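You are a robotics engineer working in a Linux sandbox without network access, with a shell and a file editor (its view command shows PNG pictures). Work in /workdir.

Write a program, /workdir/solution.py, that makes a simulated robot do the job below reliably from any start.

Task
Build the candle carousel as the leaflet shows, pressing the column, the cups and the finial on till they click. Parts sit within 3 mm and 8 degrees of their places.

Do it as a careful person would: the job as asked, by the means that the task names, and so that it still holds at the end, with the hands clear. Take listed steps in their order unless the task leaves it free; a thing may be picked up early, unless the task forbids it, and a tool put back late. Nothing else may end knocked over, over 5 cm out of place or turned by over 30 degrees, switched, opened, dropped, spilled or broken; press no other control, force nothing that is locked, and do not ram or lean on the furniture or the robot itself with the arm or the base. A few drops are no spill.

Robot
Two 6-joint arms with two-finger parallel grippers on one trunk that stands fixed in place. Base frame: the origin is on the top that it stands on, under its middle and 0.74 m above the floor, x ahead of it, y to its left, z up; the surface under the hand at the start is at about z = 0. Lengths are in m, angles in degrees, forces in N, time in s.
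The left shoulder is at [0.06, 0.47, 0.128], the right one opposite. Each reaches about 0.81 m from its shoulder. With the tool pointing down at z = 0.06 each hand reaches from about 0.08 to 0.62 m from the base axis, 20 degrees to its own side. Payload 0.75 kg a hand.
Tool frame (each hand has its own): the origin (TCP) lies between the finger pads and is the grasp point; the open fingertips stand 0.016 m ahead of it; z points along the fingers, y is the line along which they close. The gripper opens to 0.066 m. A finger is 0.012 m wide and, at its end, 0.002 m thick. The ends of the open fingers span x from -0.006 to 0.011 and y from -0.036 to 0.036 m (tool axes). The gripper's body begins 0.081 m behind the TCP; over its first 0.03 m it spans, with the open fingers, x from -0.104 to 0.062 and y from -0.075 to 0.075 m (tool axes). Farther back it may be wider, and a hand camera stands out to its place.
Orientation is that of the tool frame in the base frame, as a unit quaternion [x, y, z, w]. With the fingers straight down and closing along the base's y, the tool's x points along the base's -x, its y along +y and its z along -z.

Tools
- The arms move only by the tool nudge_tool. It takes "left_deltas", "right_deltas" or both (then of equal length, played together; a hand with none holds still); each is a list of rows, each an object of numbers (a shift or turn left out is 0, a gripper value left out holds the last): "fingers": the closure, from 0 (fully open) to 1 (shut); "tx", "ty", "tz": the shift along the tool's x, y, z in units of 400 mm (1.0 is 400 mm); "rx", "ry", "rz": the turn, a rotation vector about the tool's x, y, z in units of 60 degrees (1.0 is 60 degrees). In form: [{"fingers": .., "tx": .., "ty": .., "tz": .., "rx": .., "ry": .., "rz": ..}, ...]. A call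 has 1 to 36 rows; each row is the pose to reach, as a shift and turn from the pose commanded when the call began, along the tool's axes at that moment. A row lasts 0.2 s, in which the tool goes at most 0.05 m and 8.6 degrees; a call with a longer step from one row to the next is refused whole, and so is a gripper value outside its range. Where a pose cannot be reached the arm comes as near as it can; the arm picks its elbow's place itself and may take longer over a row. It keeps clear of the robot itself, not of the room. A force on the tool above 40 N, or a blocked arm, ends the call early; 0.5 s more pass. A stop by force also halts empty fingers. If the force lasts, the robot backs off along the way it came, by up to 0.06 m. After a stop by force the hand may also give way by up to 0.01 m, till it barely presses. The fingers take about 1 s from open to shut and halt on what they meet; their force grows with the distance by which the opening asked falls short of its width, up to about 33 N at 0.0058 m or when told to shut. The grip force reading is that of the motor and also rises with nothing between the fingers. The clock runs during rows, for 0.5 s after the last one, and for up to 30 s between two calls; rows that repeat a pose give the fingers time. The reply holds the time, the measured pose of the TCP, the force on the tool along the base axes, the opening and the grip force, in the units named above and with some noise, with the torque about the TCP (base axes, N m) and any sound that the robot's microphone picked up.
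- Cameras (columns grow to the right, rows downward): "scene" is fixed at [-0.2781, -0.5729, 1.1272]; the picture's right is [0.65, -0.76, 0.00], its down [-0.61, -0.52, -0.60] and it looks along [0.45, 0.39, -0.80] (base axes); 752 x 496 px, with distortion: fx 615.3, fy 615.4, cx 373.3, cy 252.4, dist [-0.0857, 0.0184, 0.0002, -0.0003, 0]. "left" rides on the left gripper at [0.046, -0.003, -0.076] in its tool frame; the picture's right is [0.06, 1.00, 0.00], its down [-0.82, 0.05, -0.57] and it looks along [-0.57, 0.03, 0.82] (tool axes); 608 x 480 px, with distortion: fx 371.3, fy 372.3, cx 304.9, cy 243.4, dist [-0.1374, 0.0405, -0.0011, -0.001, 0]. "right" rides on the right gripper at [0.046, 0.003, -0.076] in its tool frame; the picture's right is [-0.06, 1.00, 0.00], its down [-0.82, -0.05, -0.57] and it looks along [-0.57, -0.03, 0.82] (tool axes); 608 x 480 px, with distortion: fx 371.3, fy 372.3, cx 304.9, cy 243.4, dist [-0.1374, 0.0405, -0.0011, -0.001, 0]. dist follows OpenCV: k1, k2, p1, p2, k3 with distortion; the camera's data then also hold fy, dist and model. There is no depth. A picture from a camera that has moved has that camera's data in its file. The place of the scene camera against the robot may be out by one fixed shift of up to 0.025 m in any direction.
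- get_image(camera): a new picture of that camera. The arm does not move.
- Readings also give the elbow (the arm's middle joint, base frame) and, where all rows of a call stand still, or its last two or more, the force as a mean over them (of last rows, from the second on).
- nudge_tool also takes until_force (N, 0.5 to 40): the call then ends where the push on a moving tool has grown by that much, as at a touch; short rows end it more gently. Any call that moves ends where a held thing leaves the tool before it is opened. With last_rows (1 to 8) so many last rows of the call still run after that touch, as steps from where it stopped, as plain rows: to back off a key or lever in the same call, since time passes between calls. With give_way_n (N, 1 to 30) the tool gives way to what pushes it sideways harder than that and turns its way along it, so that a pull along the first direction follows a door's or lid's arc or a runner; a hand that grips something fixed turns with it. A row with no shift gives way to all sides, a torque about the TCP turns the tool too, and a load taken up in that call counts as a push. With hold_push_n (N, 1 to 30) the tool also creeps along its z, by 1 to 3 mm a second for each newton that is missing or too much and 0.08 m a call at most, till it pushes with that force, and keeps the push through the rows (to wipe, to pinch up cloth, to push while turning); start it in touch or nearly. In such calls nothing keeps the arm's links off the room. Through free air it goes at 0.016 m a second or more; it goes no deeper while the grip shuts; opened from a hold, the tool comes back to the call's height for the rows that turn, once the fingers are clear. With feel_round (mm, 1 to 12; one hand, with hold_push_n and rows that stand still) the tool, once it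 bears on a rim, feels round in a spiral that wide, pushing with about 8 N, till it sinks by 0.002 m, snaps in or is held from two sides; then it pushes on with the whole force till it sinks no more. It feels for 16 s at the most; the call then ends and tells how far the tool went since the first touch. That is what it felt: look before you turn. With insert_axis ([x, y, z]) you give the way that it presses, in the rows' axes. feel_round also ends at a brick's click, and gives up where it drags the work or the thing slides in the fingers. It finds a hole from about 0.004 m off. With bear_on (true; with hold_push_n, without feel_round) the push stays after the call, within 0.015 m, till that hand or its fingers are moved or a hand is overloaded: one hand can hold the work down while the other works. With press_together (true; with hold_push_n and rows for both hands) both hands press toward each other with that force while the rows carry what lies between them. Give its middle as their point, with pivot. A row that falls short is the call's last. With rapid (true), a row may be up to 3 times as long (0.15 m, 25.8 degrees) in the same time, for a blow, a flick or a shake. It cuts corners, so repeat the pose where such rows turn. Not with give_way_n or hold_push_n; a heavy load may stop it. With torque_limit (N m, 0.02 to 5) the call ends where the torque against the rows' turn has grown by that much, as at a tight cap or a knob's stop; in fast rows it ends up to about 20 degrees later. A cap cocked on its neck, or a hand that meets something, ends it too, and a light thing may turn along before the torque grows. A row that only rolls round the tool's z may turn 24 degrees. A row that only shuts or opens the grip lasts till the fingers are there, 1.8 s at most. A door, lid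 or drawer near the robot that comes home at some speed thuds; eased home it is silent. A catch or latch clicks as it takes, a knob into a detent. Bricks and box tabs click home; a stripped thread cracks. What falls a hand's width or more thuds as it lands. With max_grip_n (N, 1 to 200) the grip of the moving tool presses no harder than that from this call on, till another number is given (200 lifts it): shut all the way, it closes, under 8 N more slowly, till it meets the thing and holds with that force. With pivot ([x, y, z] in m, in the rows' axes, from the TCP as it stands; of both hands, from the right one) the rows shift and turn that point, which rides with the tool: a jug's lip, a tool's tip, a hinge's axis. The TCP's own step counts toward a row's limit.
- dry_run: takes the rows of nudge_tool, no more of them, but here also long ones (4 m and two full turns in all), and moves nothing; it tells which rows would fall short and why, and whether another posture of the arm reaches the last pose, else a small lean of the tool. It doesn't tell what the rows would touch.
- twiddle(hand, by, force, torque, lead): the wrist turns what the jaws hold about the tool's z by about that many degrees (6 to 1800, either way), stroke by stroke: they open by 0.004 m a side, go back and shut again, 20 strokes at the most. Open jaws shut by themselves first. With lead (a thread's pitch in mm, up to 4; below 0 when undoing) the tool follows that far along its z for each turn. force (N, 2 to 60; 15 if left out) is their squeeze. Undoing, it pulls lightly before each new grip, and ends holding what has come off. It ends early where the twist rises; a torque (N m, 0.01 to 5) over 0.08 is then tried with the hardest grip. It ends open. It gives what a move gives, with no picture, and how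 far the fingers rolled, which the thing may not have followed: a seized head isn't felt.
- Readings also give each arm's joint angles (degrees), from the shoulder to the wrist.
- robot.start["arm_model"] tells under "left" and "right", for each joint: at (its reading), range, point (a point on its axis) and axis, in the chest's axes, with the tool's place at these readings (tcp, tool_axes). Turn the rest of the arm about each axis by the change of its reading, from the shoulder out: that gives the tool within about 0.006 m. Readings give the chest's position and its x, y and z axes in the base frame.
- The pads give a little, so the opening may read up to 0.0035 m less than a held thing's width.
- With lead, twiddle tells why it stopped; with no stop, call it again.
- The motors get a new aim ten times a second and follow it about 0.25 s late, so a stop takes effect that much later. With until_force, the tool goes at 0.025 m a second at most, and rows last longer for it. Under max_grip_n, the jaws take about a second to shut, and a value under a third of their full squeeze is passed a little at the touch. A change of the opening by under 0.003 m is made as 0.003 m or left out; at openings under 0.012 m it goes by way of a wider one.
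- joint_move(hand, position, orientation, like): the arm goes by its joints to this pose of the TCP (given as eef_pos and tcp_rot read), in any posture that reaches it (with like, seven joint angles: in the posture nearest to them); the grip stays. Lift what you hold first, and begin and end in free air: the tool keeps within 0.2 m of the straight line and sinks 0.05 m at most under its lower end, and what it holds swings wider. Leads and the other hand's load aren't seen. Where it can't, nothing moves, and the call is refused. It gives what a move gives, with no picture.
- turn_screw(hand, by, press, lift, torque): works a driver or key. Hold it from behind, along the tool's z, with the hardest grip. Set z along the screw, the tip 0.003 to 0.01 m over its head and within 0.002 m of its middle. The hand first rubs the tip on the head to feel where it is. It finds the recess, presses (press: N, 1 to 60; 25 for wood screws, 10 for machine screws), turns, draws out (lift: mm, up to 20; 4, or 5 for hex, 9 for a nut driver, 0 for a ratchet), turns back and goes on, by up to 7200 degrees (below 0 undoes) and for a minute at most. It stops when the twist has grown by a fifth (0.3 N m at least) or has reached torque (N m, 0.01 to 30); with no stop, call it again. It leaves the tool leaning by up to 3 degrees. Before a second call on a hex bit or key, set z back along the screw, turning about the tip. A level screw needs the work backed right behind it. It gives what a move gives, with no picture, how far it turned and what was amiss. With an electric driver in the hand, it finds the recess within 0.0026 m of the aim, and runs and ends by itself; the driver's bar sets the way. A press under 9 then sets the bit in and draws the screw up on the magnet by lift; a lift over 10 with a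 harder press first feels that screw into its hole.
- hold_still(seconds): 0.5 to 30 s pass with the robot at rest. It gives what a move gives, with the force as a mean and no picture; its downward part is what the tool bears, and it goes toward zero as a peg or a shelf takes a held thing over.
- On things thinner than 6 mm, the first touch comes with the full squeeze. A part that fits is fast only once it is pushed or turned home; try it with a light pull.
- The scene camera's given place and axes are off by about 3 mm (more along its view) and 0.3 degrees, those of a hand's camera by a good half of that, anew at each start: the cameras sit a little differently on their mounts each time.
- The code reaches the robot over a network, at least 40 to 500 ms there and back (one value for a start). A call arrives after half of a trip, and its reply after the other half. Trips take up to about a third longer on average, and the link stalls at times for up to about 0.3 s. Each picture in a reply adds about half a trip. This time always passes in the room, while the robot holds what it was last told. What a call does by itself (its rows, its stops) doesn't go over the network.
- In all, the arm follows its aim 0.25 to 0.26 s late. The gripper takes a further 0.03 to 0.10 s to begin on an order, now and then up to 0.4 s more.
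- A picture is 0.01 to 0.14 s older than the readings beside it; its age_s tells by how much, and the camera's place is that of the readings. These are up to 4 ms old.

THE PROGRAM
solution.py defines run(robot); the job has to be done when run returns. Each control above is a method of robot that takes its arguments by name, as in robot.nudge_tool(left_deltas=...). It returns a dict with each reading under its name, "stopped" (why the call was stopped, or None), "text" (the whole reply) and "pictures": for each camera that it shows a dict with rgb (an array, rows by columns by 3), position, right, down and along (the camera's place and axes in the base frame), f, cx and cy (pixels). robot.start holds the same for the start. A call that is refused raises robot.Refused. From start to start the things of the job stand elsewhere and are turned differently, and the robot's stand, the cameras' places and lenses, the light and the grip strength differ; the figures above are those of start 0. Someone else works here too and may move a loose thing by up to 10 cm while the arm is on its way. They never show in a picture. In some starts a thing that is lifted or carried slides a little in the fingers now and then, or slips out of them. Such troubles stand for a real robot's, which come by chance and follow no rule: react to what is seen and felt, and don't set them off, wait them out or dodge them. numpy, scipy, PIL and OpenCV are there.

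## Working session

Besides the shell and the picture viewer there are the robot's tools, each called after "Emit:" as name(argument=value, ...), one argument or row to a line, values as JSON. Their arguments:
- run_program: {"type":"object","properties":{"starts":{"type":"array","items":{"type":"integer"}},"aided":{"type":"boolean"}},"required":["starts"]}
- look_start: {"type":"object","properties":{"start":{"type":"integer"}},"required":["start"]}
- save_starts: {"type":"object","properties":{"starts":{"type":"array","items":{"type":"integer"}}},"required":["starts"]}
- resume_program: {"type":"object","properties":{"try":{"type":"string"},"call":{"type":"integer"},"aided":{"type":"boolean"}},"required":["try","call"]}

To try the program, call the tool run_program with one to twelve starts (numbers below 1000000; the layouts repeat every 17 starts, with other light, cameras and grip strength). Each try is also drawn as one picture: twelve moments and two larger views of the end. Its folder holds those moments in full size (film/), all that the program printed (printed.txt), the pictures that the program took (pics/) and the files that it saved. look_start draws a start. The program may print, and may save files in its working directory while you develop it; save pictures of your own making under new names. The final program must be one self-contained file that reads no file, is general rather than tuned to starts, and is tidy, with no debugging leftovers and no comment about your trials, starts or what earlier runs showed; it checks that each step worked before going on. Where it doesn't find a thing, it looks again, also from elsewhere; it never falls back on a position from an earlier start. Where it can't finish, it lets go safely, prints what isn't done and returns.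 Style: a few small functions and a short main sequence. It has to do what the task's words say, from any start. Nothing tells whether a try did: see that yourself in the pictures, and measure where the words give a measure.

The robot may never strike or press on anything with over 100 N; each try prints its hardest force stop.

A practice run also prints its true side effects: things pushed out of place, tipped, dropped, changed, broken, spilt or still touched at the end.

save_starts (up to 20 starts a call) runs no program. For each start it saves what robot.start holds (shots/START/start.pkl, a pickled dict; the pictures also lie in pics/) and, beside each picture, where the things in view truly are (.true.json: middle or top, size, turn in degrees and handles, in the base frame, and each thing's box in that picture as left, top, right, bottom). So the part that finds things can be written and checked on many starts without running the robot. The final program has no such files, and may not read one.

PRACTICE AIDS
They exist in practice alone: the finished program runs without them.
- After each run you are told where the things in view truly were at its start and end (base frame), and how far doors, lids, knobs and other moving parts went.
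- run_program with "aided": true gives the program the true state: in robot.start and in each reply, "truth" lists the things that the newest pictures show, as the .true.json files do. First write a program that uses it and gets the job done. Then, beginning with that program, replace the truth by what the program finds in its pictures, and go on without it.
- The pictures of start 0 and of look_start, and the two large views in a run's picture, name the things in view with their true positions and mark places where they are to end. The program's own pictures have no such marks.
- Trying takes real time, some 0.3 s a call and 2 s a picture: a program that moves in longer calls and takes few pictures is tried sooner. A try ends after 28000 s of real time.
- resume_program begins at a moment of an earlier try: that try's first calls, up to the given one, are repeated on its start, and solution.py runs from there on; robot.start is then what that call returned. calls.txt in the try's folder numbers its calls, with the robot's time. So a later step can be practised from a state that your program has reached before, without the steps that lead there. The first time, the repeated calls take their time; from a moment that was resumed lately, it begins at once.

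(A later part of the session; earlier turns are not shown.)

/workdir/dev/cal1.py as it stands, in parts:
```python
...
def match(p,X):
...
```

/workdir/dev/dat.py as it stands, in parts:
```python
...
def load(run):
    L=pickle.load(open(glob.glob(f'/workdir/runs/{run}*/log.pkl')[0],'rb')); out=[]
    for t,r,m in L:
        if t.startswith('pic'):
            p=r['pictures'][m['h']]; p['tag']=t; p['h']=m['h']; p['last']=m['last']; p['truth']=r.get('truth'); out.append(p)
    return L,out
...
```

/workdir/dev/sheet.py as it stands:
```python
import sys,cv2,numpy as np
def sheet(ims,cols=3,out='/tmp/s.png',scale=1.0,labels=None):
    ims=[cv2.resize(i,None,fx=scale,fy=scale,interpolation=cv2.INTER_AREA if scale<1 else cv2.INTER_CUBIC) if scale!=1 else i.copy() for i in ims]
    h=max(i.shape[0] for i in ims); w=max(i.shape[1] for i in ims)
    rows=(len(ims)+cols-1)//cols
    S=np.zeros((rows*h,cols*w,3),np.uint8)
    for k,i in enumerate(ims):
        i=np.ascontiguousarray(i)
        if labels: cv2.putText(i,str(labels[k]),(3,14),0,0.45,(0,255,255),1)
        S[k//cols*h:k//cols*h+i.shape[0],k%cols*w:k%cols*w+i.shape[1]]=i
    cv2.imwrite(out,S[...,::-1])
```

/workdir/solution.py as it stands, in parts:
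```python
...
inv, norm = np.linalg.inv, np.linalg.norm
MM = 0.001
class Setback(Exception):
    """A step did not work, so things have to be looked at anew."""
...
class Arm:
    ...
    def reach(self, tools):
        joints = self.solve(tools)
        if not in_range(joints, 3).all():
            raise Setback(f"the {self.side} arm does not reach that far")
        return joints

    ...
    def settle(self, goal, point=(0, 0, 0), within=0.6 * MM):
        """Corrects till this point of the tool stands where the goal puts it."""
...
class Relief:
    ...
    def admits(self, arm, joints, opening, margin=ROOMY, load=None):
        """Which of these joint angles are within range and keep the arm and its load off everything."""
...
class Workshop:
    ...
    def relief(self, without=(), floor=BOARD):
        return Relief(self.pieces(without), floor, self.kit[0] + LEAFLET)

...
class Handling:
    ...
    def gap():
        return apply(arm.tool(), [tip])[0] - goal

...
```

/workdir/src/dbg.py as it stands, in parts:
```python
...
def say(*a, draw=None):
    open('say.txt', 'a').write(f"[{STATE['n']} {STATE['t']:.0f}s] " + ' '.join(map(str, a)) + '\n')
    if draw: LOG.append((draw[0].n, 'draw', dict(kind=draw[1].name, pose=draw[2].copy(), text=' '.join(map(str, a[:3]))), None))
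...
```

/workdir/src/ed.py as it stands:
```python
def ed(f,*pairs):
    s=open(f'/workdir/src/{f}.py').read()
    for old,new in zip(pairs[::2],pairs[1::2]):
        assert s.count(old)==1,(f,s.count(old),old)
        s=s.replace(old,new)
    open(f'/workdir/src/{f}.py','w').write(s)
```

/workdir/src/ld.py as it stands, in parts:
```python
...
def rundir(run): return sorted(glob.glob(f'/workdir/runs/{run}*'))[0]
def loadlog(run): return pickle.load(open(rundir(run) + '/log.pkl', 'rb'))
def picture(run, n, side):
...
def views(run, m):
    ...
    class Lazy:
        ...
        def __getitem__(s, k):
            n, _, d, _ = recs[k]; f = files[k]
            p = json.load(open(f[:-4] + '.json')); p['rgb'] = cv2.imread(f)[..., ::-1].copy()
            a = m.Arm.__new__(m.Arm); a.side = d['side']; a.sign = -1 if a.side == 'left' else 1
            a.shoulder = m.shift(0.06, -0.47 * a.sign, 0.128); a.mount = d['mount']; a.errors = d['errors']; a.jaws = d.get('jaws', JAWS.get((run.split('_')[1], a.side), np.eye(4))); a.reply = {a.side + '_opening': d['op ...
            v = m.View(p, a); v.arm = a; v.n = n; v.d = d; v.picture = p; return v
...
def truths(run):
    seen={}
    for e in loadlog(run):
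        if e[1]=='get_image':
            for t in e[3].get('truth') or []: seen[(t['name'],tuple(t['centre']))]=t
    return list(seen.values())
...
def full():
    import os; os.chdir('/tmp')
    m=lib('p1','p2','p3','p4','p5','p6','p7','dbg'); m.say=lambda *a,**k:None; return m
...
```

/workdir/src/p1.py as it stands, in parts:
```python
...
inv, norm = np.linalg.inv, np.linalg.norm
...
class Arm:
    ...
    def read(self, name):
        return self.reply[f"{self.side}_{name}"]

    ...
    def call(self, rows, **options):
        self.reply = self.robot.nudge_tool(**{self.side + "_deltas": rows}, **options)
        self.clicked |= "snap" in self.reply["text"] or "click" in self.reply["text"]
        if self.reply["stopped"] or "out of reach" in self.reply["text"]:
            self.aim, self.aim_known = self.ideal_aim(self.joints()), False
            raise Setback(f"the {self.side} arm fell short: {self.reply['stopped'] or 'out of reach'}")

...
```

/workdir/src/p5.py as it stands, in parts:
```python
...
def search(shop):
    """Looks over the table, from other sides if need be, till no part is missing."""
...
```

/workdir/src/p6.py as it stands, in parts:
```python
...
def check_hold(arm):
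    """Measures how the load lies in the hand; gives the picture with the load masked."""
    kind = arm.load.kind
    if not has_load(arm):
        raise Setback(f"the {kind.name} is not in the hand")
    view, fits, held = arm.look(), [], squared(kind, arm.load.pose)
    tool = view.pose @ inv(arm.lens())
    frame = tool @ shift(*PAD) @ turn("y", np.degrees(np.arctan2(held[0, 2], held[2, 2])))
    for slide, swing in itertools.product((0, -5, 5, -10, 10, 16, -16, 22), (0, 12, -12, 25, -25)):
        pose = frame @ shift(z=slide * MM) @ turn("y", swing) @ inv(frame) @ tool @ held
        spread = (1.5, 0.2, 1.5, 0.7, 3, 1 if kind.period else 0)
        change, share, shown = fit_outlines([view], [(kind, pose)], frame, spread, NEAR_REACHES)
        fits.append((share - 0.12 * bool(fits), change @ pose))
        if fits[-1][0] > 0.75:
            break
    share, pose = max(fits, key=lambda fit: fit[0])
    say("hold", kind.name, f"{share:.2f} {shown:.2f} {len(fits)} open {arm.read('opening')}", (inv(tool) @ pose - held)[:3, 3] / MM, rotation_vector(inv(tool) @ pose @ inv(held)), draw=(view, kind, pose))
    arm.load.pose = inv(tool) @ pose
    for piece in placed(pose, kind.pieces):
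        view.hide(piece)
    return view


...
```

View /workdir/runs/028_start386/film.png

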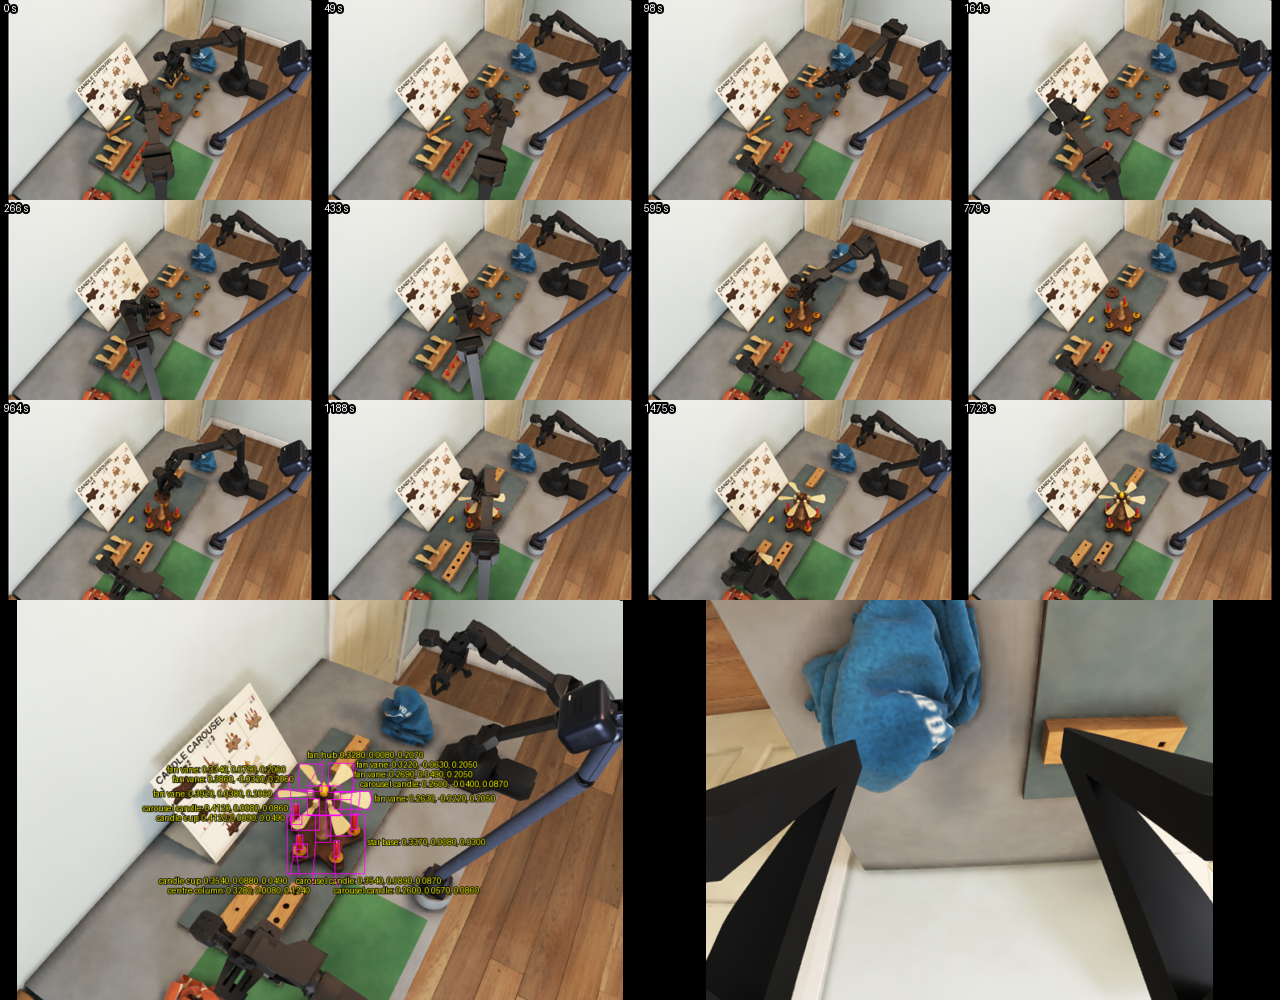

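```bash
cd /workdir; for r in 374 375 376 379 380 381 382 383 385 386 388 389; do echo == $r; grep -h SETBACK runs/027_start$r/say.txt | cut -c1-120 | head -12; done; ./st 027
```

```text
== 374
== 375
== 376
[643 938s] SETBACK the right arm fell short: stopped in row 7 (right hand): the held thing left the tool; the commanded 
== 379
[342 538s] SETBACK a cup is not where it was
== 380
[218 374s] SETBACK a cup is not where it was
[409 610s] SETBACK the left arm does not reach that far
[456 694s] SETBACK a cup is not where it was
[1053 1494s] SETBACK the left arm fell short: stopped in row 16 (left hand): the held thing left the tool; the commanded
[1097 1584s] SETBACK a vane is not where it was
[1179 1739s] SETBACK no hand can bring a vane to its seat
[1189 1763s] SETBACK no hand can bring a vane to its seat
[1199 1787s] SETBACK no hand can bring a vane to its seat
[1208 1811s] SETBACK no hand can bring a vane to its seat
[1219 1838s] SETBACK no hand can bring a vane to its seat
[1227 1857s] SETBACK no hand can bring a vane to its seat
[1239 1887s] SETBACK no hand can bring a vane to its seat
== 381
[193 331s] SETBACK a cup is not where it was
[348 531s] SETBACK the right arm fell short: stopped in row 6 (right hand): the held thing left the tool; the commanded 
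[527 761s] SETBACK the right arm fell short: stopped in row 2 (right hand): the force on the tool passed its limit at 42
== 382
== 383
[113 232s] SETBACK the left arm fell short: stopped in row 5 (left hand): the held thing left the tool; the commanded po
== 385
[419 611s] SETBACK the cup does not go into its seat
== 386
[506 757s] SETBACK the star base is not where it was
[904 1287s] SETBACK a vane is not where it was
[965 1386s] SETBACK no hand can bring a vane to its seat
[975 1415s] SETBACK no hand can bring a vane to its seat
[1016 1491s] SETBACK a vane is not where it was
[1038 1543s] SETBACK no hand can bring a vane to its seat
[1049 1568s] SETBACK no hand can bring a vane to its seat
[1059 1592s] SETBACK no hand can bring a vane to its seat
[1068 1616s] SETBACK no hand can bring a vane to its seat
[1079 1645s] SETBACK no hand can bring a vane to its seat
== 388
[150 361s] SETBACK the star base is not where it was
== 389
374 col + cup +++++ can +++-++ hub + van +++-+++ fin +
375 col + cup +++++ can ++++-+ hub + van ---+--+++++ fin +
376 col + cup +++++ can +++++ hub + van ++++++ fin +
379 col -+ cup ++-+++ can ++++--+ hub + van +-+-++--++ fin +
380 col + cup ++-----+++ can +-++++ hub + van +++++
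381 col + cup +-+++---+ can +++++ hub + van ++++++ fin +
382 col + cup ++++--+ can +++-++ hub + van ++++++ fin +
383 col + cup ++-+-++ can +++++ hub + van ++++++ fin +
385 col + cup +-------++-++ can +-++++ hub + van ++++++ fin +
386 col + cup +++++ can +++++ hub + van +++++
388 col + cup +++++ can +++++ hub + van +-+++++ fin +
389 col + cup +++++ can +++++ hub + van ++++++ fin +
column 12 of 13 xy rms 1.6 z [0.7 1.8 2.5 3.4 3.4] F [ 9.  16.9 23.2]
cup 60 of 82 xy rms 1.4 z [-5.9 -2.4  0.   1.1  1.7] F [12.1 17.1 34.5]
candle 60 of 67 xy rms 1.3 z [-2.1 -1.4 -0.2  0.9  3. ] F [ 2.8  8.8 15.3]
hub 12 of 12 xy rms 0.9 z [-2.3 -1.8 -0.8  0.3  3.1] F [3.9 7.5 9.6]
vane 70 of 81 xy rms 1.5 z [-3.8 -3.3 -1.7 -0.2  1.3] F [ 1.7  6.6 11.4]
finial 10 of 10 xy rms 1.0 z [0.7 1.  1.9 2.2 2.5] F [6.  7.  8.6]
```

```bash
cd /workdir; ./sy 027_start379 325 375 'down' | cut -c1-200; echo; ./sy 027_start381 180 215 'down' | cut -c1-200; echo;  ./sy 027_start381 495 560 '' | cut -c1-200
```

```text
333 ['heard: snap']
333 end [-0.7 -0.6 1.7] 18 True
334 touch cup True [0.6 1.1]
338 MOVE cup right from [167 -79 7.6] t42@-56 y-56 to [256 -38 34] t0.1@117 y0.1 True lean 0
342 refit cup 0.46 0.71 [-1.2 2.2 -4] [166 -77 3.6] t36@-57 y-56
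342 SETBACK a cup is not where it was
353 host star base 0.79 0.90 [-0.6 -0.9 0.3] [323 10 12] t0.2@-176 y0.6 1
353 examine cup 0.21 0.98 [-3.5 4.7 -0.4] 1.3
353 examine cup 0.21 0.98 [2.3 2.4 -1.6] 0.7
357 search [0.2 -0.1 0] 0 ['cup'] []
360 search [0.2 -0.1 0] 3 [] ['[171 -85 4.6] t0.1@-66 y-65']
360 MOVE cup right from [171 -85 4.6] t0.1@-66 y-65 to [350 -69 35] t0.2@-176 y0.6 True lean 0
364 refit cup 0.96 0.99 [-0.5 0.9 -2.4] [171 -84 2.2] t0.3@155 y-65
367 refit cup 0.90 0.99 [0 -0.1 -0.1] [171 -84 2.1] t0.2@-114 y155
372 grasp err [-0.6 -0.1 0.9] [-0.4, -2.5, 1.0] [73 17 104 -0.3 57 140]
375 hold cup 0.69 0.30 40 open 0.0185 [-2.4 -0.1 0.7] [0.1 -5.3 -0]
375 to [350 -69 35] t0.2@-176 y0.6 True

180 ['heard: snap']
180 end [-0.5 0.7 0.1] 16 True
181 touch cup True [-0.2 0.5]
185 MOVE cup right from [162 -364 15] t50@62 y62 to [407 -45 35] t0.1@-87 y0.2 True lean 0
190 refit cup 0.65 0.70 [-2.2 -3.8 -6.2] [160 -368 9.1] t58@63 y62
193 refit cup 0.55 0.69 [-0.9 -2 -2.8] [159 -370 6.3] t59@64 y63
193 SETBACK a cup is not where it was
205 host star base 0.86 0.94 [-0.8 0.5 -0.7] [322 -45 13] t0.2@-124 y-0.6 1
205 examine cup 0.24 0.98 [7.6 -3.2 -1.3] 1.9
205 examine cup 0.27 0.96 [-2.2 -1 -0.3] 0.3
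205 examine cup 0.26 0.97 [-1.9 0.5 -0.3] 1.0
205 examine cup 0.23 0.98 [3.8 -1.3 -0] 1.2
209 search [0.2 -0.3 0] 0 [] ['[164 -360 4.5] t0.7@18 y18']
211 search [0.2 -0.3 0] 3 [] ['[164 -360 1.6] t0.2@70 y70']
211 MOVE cup right from [164 -360 1.6] t0.2@70 y70 to [254 4.7 35] t0.2@-124 y-0.6 True lean -15
214 refit cup 0.99 0.99 [0.2 0.1 -0.8] [164 -360 0.7] t0.3@76 y70

499 hover [0 0] [27 -22 21] [62 20 99 -42 63 -73]
500  down 2.5 0 [12 -16 7.2] [5.6, -0.1, 0.9]
501  down 2.5 0 [7.4 -12 4.4] [6.0, -3.4, -0.1]
502  down 5.0 0 [7.5 -12 4.4] [4.0, -4.9, 2.7]
503  down 7.5 0 [7.6 -11 4.3] [4.2, -5.1, 4.2]
504  down 10 0 [7.7 -10 4.2] [3.1, -5.9, 7.3]
505  down 12 0 [7.9 -10 4.2] [2.6, -5.0, 10]
506  down 15 0 [8 -10 4.3] [2.0, -8.2, 8.7]
507  down 17 0 [8.1 -9.7 4.2] [0.4, -8.6, 10]
508  down 20 0 [8.2 -9.7 4.2] [-1.1, -10, 13]
509  down 22 0 [9.4 -8.6 3.5] [-1.7, -9.0, 18]
510  down 22 2 [9.3 -8.3 3.3] [-0.7, -11, 16]
511  down 22 5 [9.3 -8.1 3.2] [0.3, -9.4, 19]
512  down 22 8 [8.8 -7.5 2.3] [1.5, -8.5, 21]
513  down 25 8 [8.9 -7.3 2.2] [0.2, -7.3, 24]
514  down 25 10 [8.9 -7.3 2.1] [0.9, -8.7, 25]
515  down 25 12 [8.8 -7.1 1.9] [0.8, -10, 24]
516  down 25 15 [8.7 -6.9 1.8] [1.8, -6.6, 30]
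517  down 25 18 [8.7 -6.9 1.6] [1.6, -6.7, 32]
517 end [8.7 -6.9 1.6] 32 False
518 touch cup False [7.4 -12]
520 hold cup 0.88 0.31 3 open 0.0182 [-5.8 -0.1 -5.5] [-0.2 -19 -0.1]
527 stopped in row 2 (right hand): the force on the tool passed its limit at 42 N 
527 SETBACK the right arm fell short: stopped in row 2 (right hand): the force on the tool passed its limit at 42 N 
541 host star base 0.84 0.91 [-7 9.9 -0.1] [315 -35 12] t0.3@-160 y4.4 1
541 examine cup 0.19 0.98 [0.1 -4.1 1.3] 0.6
545 hold cup 1.00 0.24 1 open 0.0182 [-0.3 -0.1 0.9] [0 1.2 0]
545 to [347 -113 34] t0.3@-160 y4.4 True
549 hold cup 0.85 0.44 1 open 0.0182 [0.4 -0.2 -1.2] [-0.1 -1.3 -0.2]
549 host star base 0.63 0.17 [-0.9 0.3 -0.6] [314 -35 12] t0.2@-121 y4.2 1
552 hold cup 0.93 0.44 1 open 0.0182 [0 -0.1 -0.2] [-0.1 -0.2 -0.2]
557 hover [0 0] [-0.9 0.2 16] [68 13 124 -90 41 -53]
558  down 2.5 0 [-0.5 0.2 11] [0.4, 0.3, 1.0]
559  down 5.0 0 [-0.4 -0.3 9.1] [-0.4, 1.1, 1.2]
560  down 7.5 0 [-0.9 -1.1 6.6] [1.1, -0.3, 0.8]
```

```bash
cd /workdir; ./sy 027_start381 440 500 'down' | cut -c1-200; cd src; OMP_NUM_THREADS=1 python - <<'E'
from ld import *
m=full()
L=loadlog('027_start381')
np.set_printoptions(precision=1,suppress=True)
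for e in L:
    if 484<=e[0]<=528 and e[1]=='sent':
        print(e[0],e[2]['by'],'q',e[2]['q'],'aim-ideal',e[2]['aim']-e[2]['ideal'])
E
```

```text
454 end [6.2 -1.1 -1.9] 35 False
455 touch cup False [-0 0.2]
457 hold cup 0.80 0.47 3 open 0.0182 [-5.5 -0.2 -5.4] [0.3 -12 -0]
465 hover [0 0] [-1.8 -0.3 13] [55 19 94 -12 63 -100]
488 end [7.1 -1.1 2.9] 32 False
489 touch cup False [0.9 1]
491 hold cup 0.88 0.36 3 open 0.0182 [-7.9 -0.1 -3.1] [0 -23 0]
499 hover [0 0] [27 -22 21] [62 20 99 -42 63 -73]
484 plunge q [ 55.2  20.1  95.5 -14.3  59.8 -99.4] aim-ideal [ 0.7  2.7  1.8  0.6  0.9 -0.8]
485 plunge q [ 55.2  20.1  95.5 -14.3  59.8 -99.4] aim-ideal [ 0.7  2.9  2.   0.7  0.9 -0.8]
486 plunge q [ 55.2  20.2  95.5 -14.3  59.8 -99.4] aim-ideal [ 0.7  3.2  2.2  0.8  0.9 -0.8]
487 plunge q [ 55.2  20.2  95.5 -14.3  59.8 -99.5] aim-ideal [ 0.6  3.4  2.4  0.9  1.  -0.7]
488 plunge q [ 55.2  20.2  95.5 -14.3  59.8 -99.5] aim-ideal [ 0.6  3.6  2.6  1.   1.  -0.7]
489 relax q [ 55.2  20.   95.6 -14.5  59.9 -99.3] aim-ideal [ 0.1 -0.5 -0.3 -0.5  0.1 -0.5]
490 follow q [  55.8   20.    93.1  -14.1   64.5 -100.2] aim-ideal [ 0.7 -1.9 -0.8 -0.2  0.3 -0.4]
492 correct q [ 62.3  18.7  99.4 -42.7  63.8 -73.9] aim-ideal [ 4.6  0.4  1.  -0.  -0.7 -0.6]
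493 correct q [ 62.3  19.   99.2 -42.5  64.3 -73.5] aim-ideal [ 5.   1.4  0.5  0.7 -0.3 -2. ]
494 correct q [ 62.2  19.9  98.9 -42.4  64.6 -73.6] aim-ideal [ 5.1  1.4  0.7  0.9 -0.6 -2.1]
495 correct q [ 62.   19.6  99.6 -42.5  62.9 -73.1] aim-ideal [ 5.3  0.9  1.4  0.7 -0.4 -2. ]
496 correct q [ 62.   19.9  99.7 -42.1  63.4 -73.6] aim-ideal [ 5.3  1.5  0.6  0.8  0.1 -2. ]
497 correct q [ 62.   19.9  99.7 -42.1  63.4 -73.5] aim-ideal [ 5.3  1.5  0.7  0.8 -0.  -1.9]
498 correct q [ 62.   19.9  99.8 -42.1  63.4 -73.5] aim-ideal [ 5.3  1.5  0.7  0.9  0.  -1.9]
499 correct q [ 62.1  20.   99.7 -42.1  63.5 -73.6] aim-ideal [ 5.3  1.4  0.8  0.9 -0.1 -1.9]
500 plunge q [ 61.1  19.7 100.3 -35.   60.9 -72.5] aim-ideal [ 1.7 -0.1  0.3  0.3 -0.2 -1.1]
501 plunge q [ 60.6  19.2 100.6 -32.1  59.3 -73. ] aim-ideal [ 2.4 -0.5 -0.4  1.  -0.3 -0.5]
502 plunge q [ 60.6  19.2 100.7 -32.1  59.2 -73. ] aim-ideal [ 2.4 -0.2 -0.2  0.9 -0.5 -0.2]
503 plunge q [ 60.6  19.2 100.6 -32.1  59.1 -73.1] aim-ideal [ 2.4 -0.  -0.   0.8 -0.8  0.2]
504 plunge q [ 60.6  19.2 100.8 -32.2  58.7 -72.7] aim-ideal [ 2.4  0.3  0.   0.7 -0.6  0.1]
505 plunge q [ 60.6  19.1 100.9 -32.4  58.5 -72.3] aim-ideal [ 2.3  0.6  0.1  0.7 -0.7  0. ]
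506 plunge q [ 60.6  19.1 100.9 -32.4  58.3 -72.3] aim-ideal [ 2.3  0.8  0.2  0.6 -0.9  0.3]
507 plunge q [ 60.6  19.  101.  -32.4  58.2 -72.3] aim-ideal [ 2.4  1.1  0.3  0.5 -1.   0.6]
508 plunge q [ 60.7  19.1 101.  -32.5  58.2 -72. ] aim-ideal [ 2.3  1.3  0.5  0.5 -1.4  0.7]
509 plunge q [ 60.7  19.1 101.1 -32.9  57.7 -71.5] aim-ideal [ 2.3  1.5  0.5  0.8 -1.1  0.4]
510 plunge q [ 60.7  19.1 101.2 -33.   57.5 -71.3] aim-ideal [ 2.3  1.7  0.6  1.1 -1.   0.2]
511 plunge q [ 60.7  19.2 101.1 -33.   57.6 -71. ] aim-ideal [ 2.3  1.9  0.9  1.4 -1.1 -0.1]
512 plunge q [ 60.7  19.2 101.2 -32.9  57.3 -70.7] aim-ideal [ 2.2  2.1  0.9  1.6 -0.9 -0.4]
513 plunge q [ 60.8  19.2 101.4 -33.2  57.2 -70.2] aim-ideal [ 2.1  2.3  1.   1.8 -1.1 -0.6]
514 plunge q [ 60.8  19.2 101.4 -33.3  57.2 -70.2] aim-ideal [ 2.1  2.5  1.2  2.1 -1.1 -0.6]
515 plunge q [ 60.8  19.2 101.4 -33.1  57.1 -70.2] aim-ideal [ 2.2  2.8  1.3  2.3 -1.  -0.5]
516 plunge q [ 60.8  19.2 101.4 -33.1  57.1 -70.2] aim-ideal [ 2.2  3.   1.5  2.6 -1.  -0.6]
517 plunge q [ 60.8  19.2 101.4 -33.   57.  -70.3] aim-ideal [ 2.2  3.2  1.7  2.8 -1.  -0.4]
518 relax q [ 60.7  19.2 101.3 -33.   57.2 -70.6] aim-ideal [ 0.6  0.7  0.6  0.5 -0.3 -0.4]
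519 follow q [ 62.1  20.4  99.8 -41.7  63.2 -73.5] aim-ideal [ 5.3  0.8  0.3  0.3  0.  -2. ]
521 correct q [ 68.   22.9 102.5 -60.5  71.1 -57.3] aim-ideal [ 5.7  3.2  1.9 -0.7 -1.1  1. ]
522 correct q [ 68.1  22.9 102.6 -60.7  71.3 -57.1] aim-ideal [ 5.5  3.7  0.7 -0.1 -0.8  0.5]
523 correct q [ 68.1  22.9 102.5 -60.7  71.3 -57.2] aim-ideal [ 5.5  3.7  0.8 -0.2 -0.9  0.8]
524 correct q [ 68.2  22.9 102.5 -60.8  71.5 -57.2] aim-ideal [ 5.5  3.6  0.8 -0.1 -1.1  0.9]
525 correct q [ 68.2  23.  102.4 -60.8  71.5 -57.2] aim-ideal [ 5.5  3.7  0.8 -0.1 -1.1  1. ]
526 correct q [ 68.2  23.  102.3 -60.7  71.5 -57.3] aim-ideal [ 5.5  3.7  0.8 -0.1 -1.   1.2]
```

```bash
cd /workdir; ./sy 027_start381 398 490 '' | cut -c1-120; ./st 027 cup
```

```text
398  down 15 0 [-0.4 0.3 6.2] [-1.4, -1.4, 5.3]
399  down 17 0 [-0.4 0.4 5.5] [-1.1, -2.3, 9.7]
400  down 17 2 [-0.2 0.3 5.3] [-1.8, -1.1, 11]
401  down 17 5 [-0.2 0.3 4.7] [-1.1, -2.7, 11]
402  down 20 5 [-0.1 0.5 3.9] [-1.4, -2.2, 14]
403  down 20 8 [0.1 0.3 1.3] [-0.2, -0.7, 15]
404  down 22 8 [0.2 0.2 0.4] [-2.1, -1.0, 16]
405  down 22 10 [0.3 0.1 -2.1] [-1.6, -1.9, 15]
406  down 25 10 [0.3 0.1 -2.2] [-1.3, -1.6, 18]
407  down 25 12 [0.5 0 -4.1] [-1.1, -0.1, 17]
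408 ['heard: snap']
408  down 27 12 [0.4 0.2 -5.9] [-0.6, -1.0, 20]
408 end [0.4 0.2 -5.9] 20 True
409 touch cup True [-0.4 0.3]
413 MOVE cup right from [310 -213 11] t1.1@-135 y-134 to [346 -125 35] t0.3@-151 y-0.4 True lean 0
417 refit cup 0.97 0.99 [0.4 0.5 1.1] [310 -213 12] t0.5@-123 y-136
420 refit cup 0.96 0.99 [0.1 0 -0.4] [310 -213 12] t0.4@-142 y-122
422 grasp err [0.5 0.1 -1.6] [1.0, -0.8, 0.4] [45 10 114 0.1 55 0.3]
425 hold cup 0.89 0.65 1 open 0.0182 [-0.1 -0.3 0.2] [0.2 -0.2 0]
425 to [346 -125 35] t0.3@-151 y-0.4 True
428 hold cup 0.92 0.54 1 open 0.0182 [0.3 -0.2 -0] [0.2 0.8 0]
428 host star base 0.77 0.29 [0.5 -0.2 -0.1] [322 -45 13] t0.3@-147 y-0.3 1
431 hold cup 0.87 0.65 1 open 0.0182 [-0 -0.2 -0.4] [0.1 -0.7 -0]
431 hover [0 0] [0.3 -0.6 15] [50 21 88 0.7 70 -111]
432  down 2.5 0 [0.1 1.2 11] [0.5, 0.7, 0.2]
433  down 2.5 0 [-0.8 0.2 10] [0.3, 0.8, 0.9]
434  down 2.5 0 [-1 -1.5 10] [0.3, -1.2, 0.1]
435  down 2.5 0 [-1.1 -1.6 10] [-1.6, -2.0, 0.0]
436  down 2.5 0 [0 -0.3 9.9] [-0.9, -1.0, -0.1]
437  down 5.0 0 [0.3 -0.1 8.3] [-1.9, -2.1, 0.7]
438  down 7.5 0 [0.3 0.1 7.8] [-1.7, -1.0, 2.0]
439  down 10 0 [-0 0.2 6.7] [-2.5, -2.0, 4.2]
440  down 12 0 [0.6 0.1 6.1] [-2.5, -2.9, 7.5]
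441  down 15 0 [1.1 0.2 5.3] [-2.1, -3.2, 11]
442  down 17 0 [2 0.2 4] [-1.0, -1.9, 12]
443  down 17 2 [3.1 -0.3 3.2] [-0.6, -2.5, 14]
444  down 17 5 [3.6 -0.6 2.5] [-1.8, -3.3, 13]
445  down 20 5 [4.4 -0.9 1.6] [-0.3, -3.2, 15]
446  down 20 8 [5.6 -1.1 0.4] [0.5, -2.8, 17]
447  down 20 10 [5.8 -1.5 -0.3] [0.4, -2.3, 16]
448  down 22 10 [6.2 -1.7 -1.2] [-1.5, -5.2, 18]
449  down 22 12 [6.4 -1.6 -1.4] [0.4, -1.4, 22]
450  down 22 15 [6.3 -1.6 -1.4] [1.1, -1.2, 23]
451  down 22 18 [6.3 -1.5 -1.5] [1.5, 0.5, 27]
452  down 22 20 [6.4 -1.4 -1.6] [1.3, -1.5, 29]
453  down 22 22 [6.3 -1.4 -1.7] [1.2, -1.0, 29]
454  down 22 25 [6.2 -1.1 -1.9] [2.0, 0.0, 35]
454 end [6.2 -1.1 -1.9] 35 False
455 touch cup False [-0 0.2]
457 hold cup 0.80 0.47 3 open 0.0182 [-5.5 -0.2 -5.4] [0.3 -12 -0]
465 hover [0 0] [-1.8 -0.3 13] [55 19 94 -12 63 -100]
466  down 2.5 0 [-0.9 0.3 11] [1.5, 2.3, -1.6]
467  down 2.5 0 [-0.5 0.6 11] [2.8, 2.1, -1.5]
468  down 2.5 0 [-0.4 0.7 11] [1.2, 1.4, -1.4]
469  down 2.5 0 [-0.4 0.6 11] [1.9, 2.8, -1.2]
470  down 2.5 0 [-0.6 0.4 11] [1.2, 1.9, -1.2]
471  down 5.0 0 [-0.5 0.4 11] [0.5, 0.1, -1.6]
472  down 7.5 0 [0.9 1 10] [1.6, 2.2, -0.6]
473  down 7.5 2 [1.4 1.2 9.8] [3.0, 1.4, 2.2]
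474  down 10 2 [2.4 1.2 8.6] [3.4, 2.5, 3.3]
475  down 10 5 [3.3 -0.4 6.5] [2.0, -1.4, 2.3]
476  down 12 5 [3.8 -0.8 5.4] [0.6, 0.3, 5.4]
477  down 12 8 [4.1 -0.8 5.3] [1.4, 0.7, 8.9]
478  down 12 10 [5.2 -1.1 4.7] [2.1, -1.7, 11]
479  down 15 10 [5.6 -1.2 4.4] [2.4, -0.3, 13]
480  down 15 12 [6.2 -1 4] [3.1, 1.9, 15]
481  down 15 15 [7 -1.4 3.5] [2.2, 0.4, 16]
482  down 15 18 [7.1 -1.4 3.3] [3.4, 1.1, 19]
483  down 15 20 [7.1 -1.4 3.2] [4.9, 2.2, 20]
484  down 15 22 [7.1 -1.4 3.1] [3.8, 2.4, 23]
485  down 15 25 [7.1 -1.4 3.1] [3.2, 1.4, 24]
486  down 15 28 [7.2 -1.3 3] [4.0, 2.5, 30]
487  down 15 30 [7.1 -1.2 2.9] [4.7, 4.2, 29]
488  down 15 32 [7.1 -1.1 2.9] [4.5, 4.4, 32]
488 end [7.1 -1.1 2.9] 32 False
489 touch cup False [0.9 1]
374 col + cup +++++ can +++-++ hub + van +++-+++ fin +
375 col + cup +++++ can ++++-+ hub + van ---+--+++++ fin +
376 col + cup +++++ can +++++ hub + van ++++++ fin +
379 306 False [0.1, 0.1, 6.2, 10.4] False
379 col -+ cup ++-+++ can ++++--+ hub + van +-+-++--++ fin +
380 315 False [2.4, -5.7, -0.4, 35.4] False
380 347 False [2.1, -3.3, 0.4, 33.0] False
380 365 False [1.4, -2.1, 13.3, 11.8] False
380 384 False [0.3, -0.4, 11.9, 8.6] False
380 409 False [-0.0, -1.8, 7.3, 14.7] False
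380 col + cup ++-----+++ can +-++++ hub + van +++++
381 264 False [2.0, 2.4, 0.9, 34.6] False
381 455 False [6.2, -1.1, -1.9, 35.1] False
381 489 False [7.1, -1.1, 2.9, 32.1] False
381 518 False [8.7, -6.9, 1.6, 32.1] False
381 col + cup +-+++---+ can +++++ hub + van ++++++ fin +
382 380 False [0.7, 0.3, -3.3, 32.1] False
382 415 False [-3.3, 2.6, 0.1, 34.6] False
382 col + cup ++++--+ can +++-++ hub + van ++++++ fin +
383 349 False [-0.1, -0.1, 6.5, 12.2] False
383 412 False [0.7, 2.8, 6.9, 15.9] False
383 col + cup ++-+-++ can +++++ hub + van ++++++ fin +
385 295 False [7.4, -4.9, -3.6, 35.8] False
385 315 False [1.1, -1.2, 8.4, 13.6] False
385 340 False [0.4, -0.5, 9.0, 14.1] False
385 356 False [2.6, -3.0, 7.8, 16.7] False
385 379 False [0.4, -0.7, 8.3, 15.1] False
385 399 False [1.3, -0.4, 8.2, 14.7] False
385 419 False [0.3, -0.8, 9.0, 12.9] False
385 542 False [1.5, 2.3, 8.2, 16.3] False
385 col + cup +-------++-++ can +-++++ hub + van ++++++ fin +
386 col + cup +++++ can +++++ hub + van +++++
388 col + cup +++++ can +++++ hub + van +-+++++ fin +
389 col + cup +++++ can +++++ hub + van ++++++ fin +
column 12 of 13 xy rms 1.6 z [0.7 1.8 2.5 3.4 3.4] F [ 9.  16.9 23.2]
cup 60 of 82 xy rms 1.4 z [-5.9 -2.4  0.   1.1  1.7] F [12.1 17.1 34.5]
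candle 60 of 67 xy rms 1.3 z [-2.1 -1.4 -0.2  0.9  3. ] F [ 2.8  8.8 15.3]
hub 12 of 12 xy rms 0.9 z [-2.3 -1.8 -0.8  0.3  3.1] F [3.9 7.5 9.6]
vane 70 of 81 xy rms 1.5 z [-3.8 -3.3 -1.7 -0.2  1.3] F [ 1.7  6.6 11.4]
finial 10 of 10 xy rms 1.0 z [0.7 1.  1.9 2.2 2.5] F [6.  7.  8.6]
```

```bash
cd /workdir/src; OMP_NUM_THREADS=1 python - <<'E'
from ld import *
import re,os
np.set_printoptions(precision=0,suppress=True)
for d in sorted(glob.glob('/workdir/runs/0[12]*')):
    if not os.path.exists(d+'/say.txt') or not os.path.exists(d+'/log.pkl'): continue
    lines=open(d+'/say.txt').read().split('\n')
    for i,l in enumerate(lines):
        if 'SETBACK' in l and ('left the tool' in l or 'not in the hand' in l):
            n=int(l[1:].split()[0]); t=l.split()[1]
            mv=[x for x in lines[:i] if 'MOVE' in x]
            gr=[x for x in lines[:i] if 'grasp err' in x]
            se=[x for x in lines[i:] if 'search' in x and "['[" in x]
            L=pickle.load(open(d+'/log.pkl','rb'))
            e=[e for e in L if e[0]==n and e[1] in('nudge_tool','get_image')]
            side='left' if 'left arm' in l else 'right'
            pos=np.array(e[0][3].get(side+'_eef_pos',[0,0,0]))*1000 if e else None
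            f=lambda s:re.sub(r'\s+',' ',s)
            print(d[-12:],n,t,'grasp',gr[-1].split(']')[0] if gr else '',f(mv[-1].split('MOVE')[1])[:45] if mv else '','at',pos,'->',f(se[0].split("['[")[-1])[:40] if se else None)
E
```

```text
020_start348 1414 2076s] grasp [1384 2036s  finial left from [458.1 171.1 20.5] t85.7@38 at [ 231. -466.  262.] -> 392. 423.1 13. ] t79.0@-6 y-98.4']
020_start351 198 324s] grasp [196 320s  cup right from [ 214. -352.9 17.6] t68.5@179 at [ 176. -350.   94.] ->  214.3 -351.9 19. ] t67.4@179 y179.5']
020_start354 252 488s] grasp [248 482s  cup right from [ 192.9 -178.8 0.9] t0.5@151  at [352. -66. 116.] ->  317.7 -282.8 12.5] t1.5@-103 y-103.5']
025_start366 1142 1808s] grasp [1110 1763s  finial right from [ 268.8 -210.2 12.8] t0.9@ at [329.   7. 271.] -> None
025_start366 1240 1956s] grasp [1169 1866s  finial left from [329.8 8.8 223.3] t3.5@109  at [332.  15. 272.] -> None
025_start369 997 1720s] grasp [913 1600s  finial left from [370.2 170. 21. ] t81.7@48  at [329.  16. 272.] -> None
027_start376 643 938s] grasp [639 932s  hub right from [ 475.4 -178.4 13.3] t0.7@-85 at [421. -72. 242.] -> 452.6 -89.8 23. ] t16.1@-69 y49.8']
027_start380 1053 1494s] grasp [1048 1481s  vane left from [406.2 468.8 41.6] t3.6@14 y- at [247. 106. 312.] ->  411.5 -263. 43.3] t10.7@14 y83.8']
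027_start381 348 531s] grasp [346 528s  cup right from [ 309.3 -404. 11.8] t2.3@-86  at [ 321. -402.   88.] ->  310.8 -404.8 12.9] t0.1@171 y171.2']
027_start383 113 232s] grasp [109 226s  column left from [459.8 122. 34.3] t94.1@135 at [416. 175. 178.] -> 446.9 136. 33. ] t85.1@139 y138.9']
```

```bash
cd /workdir/src; OMP_NUM_THREADS=1 python - <<'E'
import re,glob,numpy as np
np.set_printoptions(precision=1,suppress=True,linewidth=200)
nums=lambda s:[float(x) for x in re.findall(r'-?\d+\.?\d*',s)]
rows=[]
for d in sorted(glob.glob('/workdir/runs/02[57]*')):
    first=True
    for l in open(d+'/say.txt'):
        m=re.match(r'\[(\d+) \d+s\] (.*)',l)
        if not m: continue
        n,t=int(m[1]),m[2]
        if t.startswith('MOVE'): lean=int(t.split()[-1]); first=True; arm=t.split()[2]; t0=float(re.search(r' t([\d.]+)@',t)[1])
        if t.startswith('hover'): steps=[]; q=nums(t)[5:]
        if t.startswith('  down'): steps.append(nums(t))
        if t.startswith('touch cup'):
            ok=t.split()[2]=='True'; tc=np.array(nums(t)); s=np.array(steps)
            if first: rows.append((d[-3:],n,ok,lean,arm,t0,tc,s,q))
            first=False
print(len(rows))
for lean in sorted({r[3] for r in rows}):
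    R=[r for r in rows if r[3]==lean]
    print('lean',lean,'n',len(R),'ok',sum(r[2] for r in R),'drift ok',np.sort([np.linalg.norm(r[7][-1,2:4]-r[6]) for r in R if r[2]])[-8:], 'F',np.sort([r[7][-1,7] for r in R if r[2]])[-8:])
for r in rows:
    if not r[2]: print(r[0],r[1],r[3],r[4],r[5],'touch',r[6],'end',r[7][-1,2:5],'F',r[7][-1,7],np.array(r[8]))
E
```

```text
120
lean -15 n 1 ok 0 drift ok [] F []
lean 0 n 59 ok 53 drift ok [1.4 1.4 1.5 1.5 2.1 2.2 2.5 3.4] F [21.  21.1 23.9 24.8 26.8 26.9 32.7 32.9]
lean 15 n 29 ok 25 drift ok [0.9 1.2 1.3 1.5 1.6 1.8 2.1 2.5] F [18.8 19.9 20.1 20.2 20.4 20.6 20.8 34.5]
lean 30 n 21 ok 20 drift ok [0.7 0.7 1.  1.1 1.2 1.3 2.5 3.4] F [17.4 17.4 17.9 18.  18.5 19.5 20.  20.6]
lean 45 n 10 ok 8 drift ok [0.1 0.2 0.4 0.4 0.5 1.4 1.4 1.7] F [14.2 14.3 14.6 15.3 15.7 16.7 19.9 20.1]
358 211 45 left 0.5 touch [ 0.  -0.3] end [-0.1 -0.4  9.5] F 16.7 [  35.7   39.3   69.6   42.8   91.2 -119.4]
358 272 30 right 0.7 touch [-0.4  0.3] end [-0.1  0.4  8. ] F 13.7 [ 42.7  45.8  51.   33.8  77.8 -85.2]
360 253 0 right 0.5 touch [0.1 0.5] end [ 0.1 -0.3 -3.6] F 34.4 [ 55.6   7.4 108.3 -10.4  61.3  78.8]
367 219 45 left 0.9 touch [-0.4 -0.1] end [-0.4 -0.1  9.8] F 17.6 [  35.2   37.9   73.6   44.7   86.4 -118.3]
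367 446 0 right 2.1 touch [0.9 2.3] end [0.6 1.3 1.7] F 35.1 [68.5 28.  78.2 -9.4 74.7 93.1]
379 306 15 right 0.4 touch [0.  0.2] end [0.1 0.1 6.2] F 10.4 [ 76.1  44.4  50.1 -17.8  82.4  79.9]
380 315 15 left 1.7 touch [-0.5 -0.5] end [ 2.4 -5.7 -0.4] F 35.4 [ 54.8  -1.3 121.8   6.1  41.7 -17.3]
381 264 -15 right 0.2 touch [1.4 1.2] end [2.  2.4 0.9] F 34.6 [  70.8   25.2   84.4   -8.6   58.1 -141.9]
381 455 0 right 1.1 touch [-0.   0.2] end [ 6.2 -1.1 -1.9] F 35.1 [  50.    21.8   88.     0.7   70.6 -111.9]
382 380 0 right 0.2 touch [-0.6  0.3] end [ 0.7  0.3 -3.3] F 32.1 [  62.5   29.1   75.2    5.3   80.3 -131. ]
383 349 15 right 0.5 touch [0.7 2.1] end [-0.1 -0.1  6.5] F 12.2 [ 74.4  42.8  53.7 -16.   78.5  77. ]
383 412 0 right 0.2 touch [1.3 3.1] end [0.7 2.8 6.9] F 15.9 [ 64.   26.7  80.4   2.3  72.9 -97.2]
385 295 15 left 0.1 touch [-0.5  1. ] end [ 7.4 -4.9 -3.6] F 35.8 [54.2 19.9 92.2 -5.  53.3 18.5]
385 542 0 right 1.1 touch [1.5 2.3] end [1.5 2.3 8.2] F 16.3 [  64.8   25.8   80.1    1.1   74.6 -119.5]
```

```bash
cd /workdir/src; cp -r . ../bak28 2>/dev/null; python - <<'E'
from ed import ed
ed('p6',
'''HARDEST_PUSH = 32       # newtons
''','''DRIFT = 2 * MM          # how far the hand may stray after the touch before the part is taken to tip over in it
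HARDEST_PUSH = 33       # newtons
''',
'''        if touch is None:
            aside -= 0.7 * gap()[:2]
        if held_up:
''','''        drift = np.zeros(2) if touch is None else gap()[:2] - touch
        if touch is None:
            aside -= 0.7 * gap()[:2]
        elif how.clicks and norm(drift) > DRIFT:
            aside -= 0.5 * drift
        if held_up:
''',
'''        if force > how.pushes[bool(under_way)]:
''','''        if force > how.pushes[bool(under_way)] or norm(drift) > 2.5 * DRIFT:
''',
'''        arm.settle(hover @ inv(arm.load.pose), tip, MM)
''','''        if not shop.relief().admits(arm, arm.reach(hover @ inv(arm.load.pose)), arm.read("opening"), 0)[0]:
            raise Setback(f"the {seat.kind.name} has turned too far in the hand")
        arm.settle(hover @ inv(arm.load.pose), tip, MM)
''')
ed('p5','RACK_TOP = 0.0407\n','RACK_TOP = 0.0407                               # height of the slots in the vanes\' racks\n')
ed('p1','dataclass, field, replace','dataclass, field')
E
cat > fin.py <<'E'
"""Builds the final file: p1..p7 without the development lines."""
import re,sys
s=''.join(open(f'/workdir/src/{n}.py').read() for n in ['p1','p2','p3','p4','p5','p6','p7'])
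s=''.join(l for l in s.splitlines(True) if not re.match(r'\s*(say|checkpoint)\(',l))
compile(s,'s','exec')
open(sys.argv[1] if len(sys.argv)>1 else '/workdir/solution.py','w').write(s)
print(len(s.splitlines()),'lines')
for i,l in enumerate(s.splitlines(),1):
    if len(l)>120: print(i,len(l),l.strip()[:70])
E
python fin.py /tmp/final.py; python -m pyflakes /tmp/final.py 2>&1 | head; cat t35.py
```

```text
1675 lines
904 124 return Part(kind, pose if kind.period else shift(*pose[:3, 3]) @ turn(
937 121 return self.racks + [piece for part in self.loose + self.built if part
1164 122 later.built = [shop.star] + sum(steps, vanes) + [Part(VANE, turn("z", 
1470 124 place, spin = best_place(shop, arm, itertools.chain(places, shop.stand
python3.13: No module named pyflakes
"""offline planner from the first checkpoint of runs"""
from ld import *
import time,os
m=full(); m.checkpoint=lambda s:None; m.inspect=lambda s:None
only=os.environ.get('ONLY')
def move(shop,part,place,a,g):
    global line,t
    c=m.best_move(part.kind,m.grip_costs(shop,part),m.grip_costs(shop,place),bool(place.host))[0]
    shop.loose.remove(part); line+=f" {part.kind.name[:3]}{'LR'[a]}{np.degrees(np.arctan2(-g[2,0],-g[2,2])):.0f}({c:.1f})"
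    if part.kind is m.FINIAL and place.host: shop.loose.append(m.Part(part.kind,place.pose))
    elif place in sum(shop.steps,[]): shop.built.append(place)
    else: shop.loose.append(m.Part(part.kind,place.pose)); line+=f'*{(place.middle()[:2]*1000).round()}t{m.tilt(place.pose):.0f}'
def turn_fan(shop,hub,angle):
    global line
    hub.offset=hub.offset@m.turn('z',np.clip(angle,-60,60)); line+=f' TURN{angle}'
def press(shop,finial,seat):
    global line
    leans=np.array([[0],[73],[-73],[66],[-66],[59],[-59]]); forks=m.shift(z=0.034)@m.pointing_down(np.arange(0,360,15),leans)@m.shift(*-m.FORK)
    costs=np.array([m.awkwardness(arm,shop.relief([finial]),m.FINIAL,seat.pose@forks) for arm in shop.arms])
    line+=' PRESS '+str(costs.min((0,2))); shop.loose.remove(finial); shop.built.append(seat)
m.move=move; m.turn_fan=turn_fan; m.press_finial=press
for r in sys.argv[1:]:
    L=loadlog(r); cps=[e for e in L if e[1]=='checkpoint']
    if only: cps=[e for e in cps if len(e[2]['built'])==12 and not any(e[2].get('loads',[]))]
    if not cps: print(r,'none'); continue
    shop=state(m,r,cps[0][0]); shop.stumbles=0; line=f"{r} y{shop.kit[1]:.3f}"
    try: m.build(shop)
    except m.Setback as e: line+=' !'+str(e)
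    print(line,flush=True)
```

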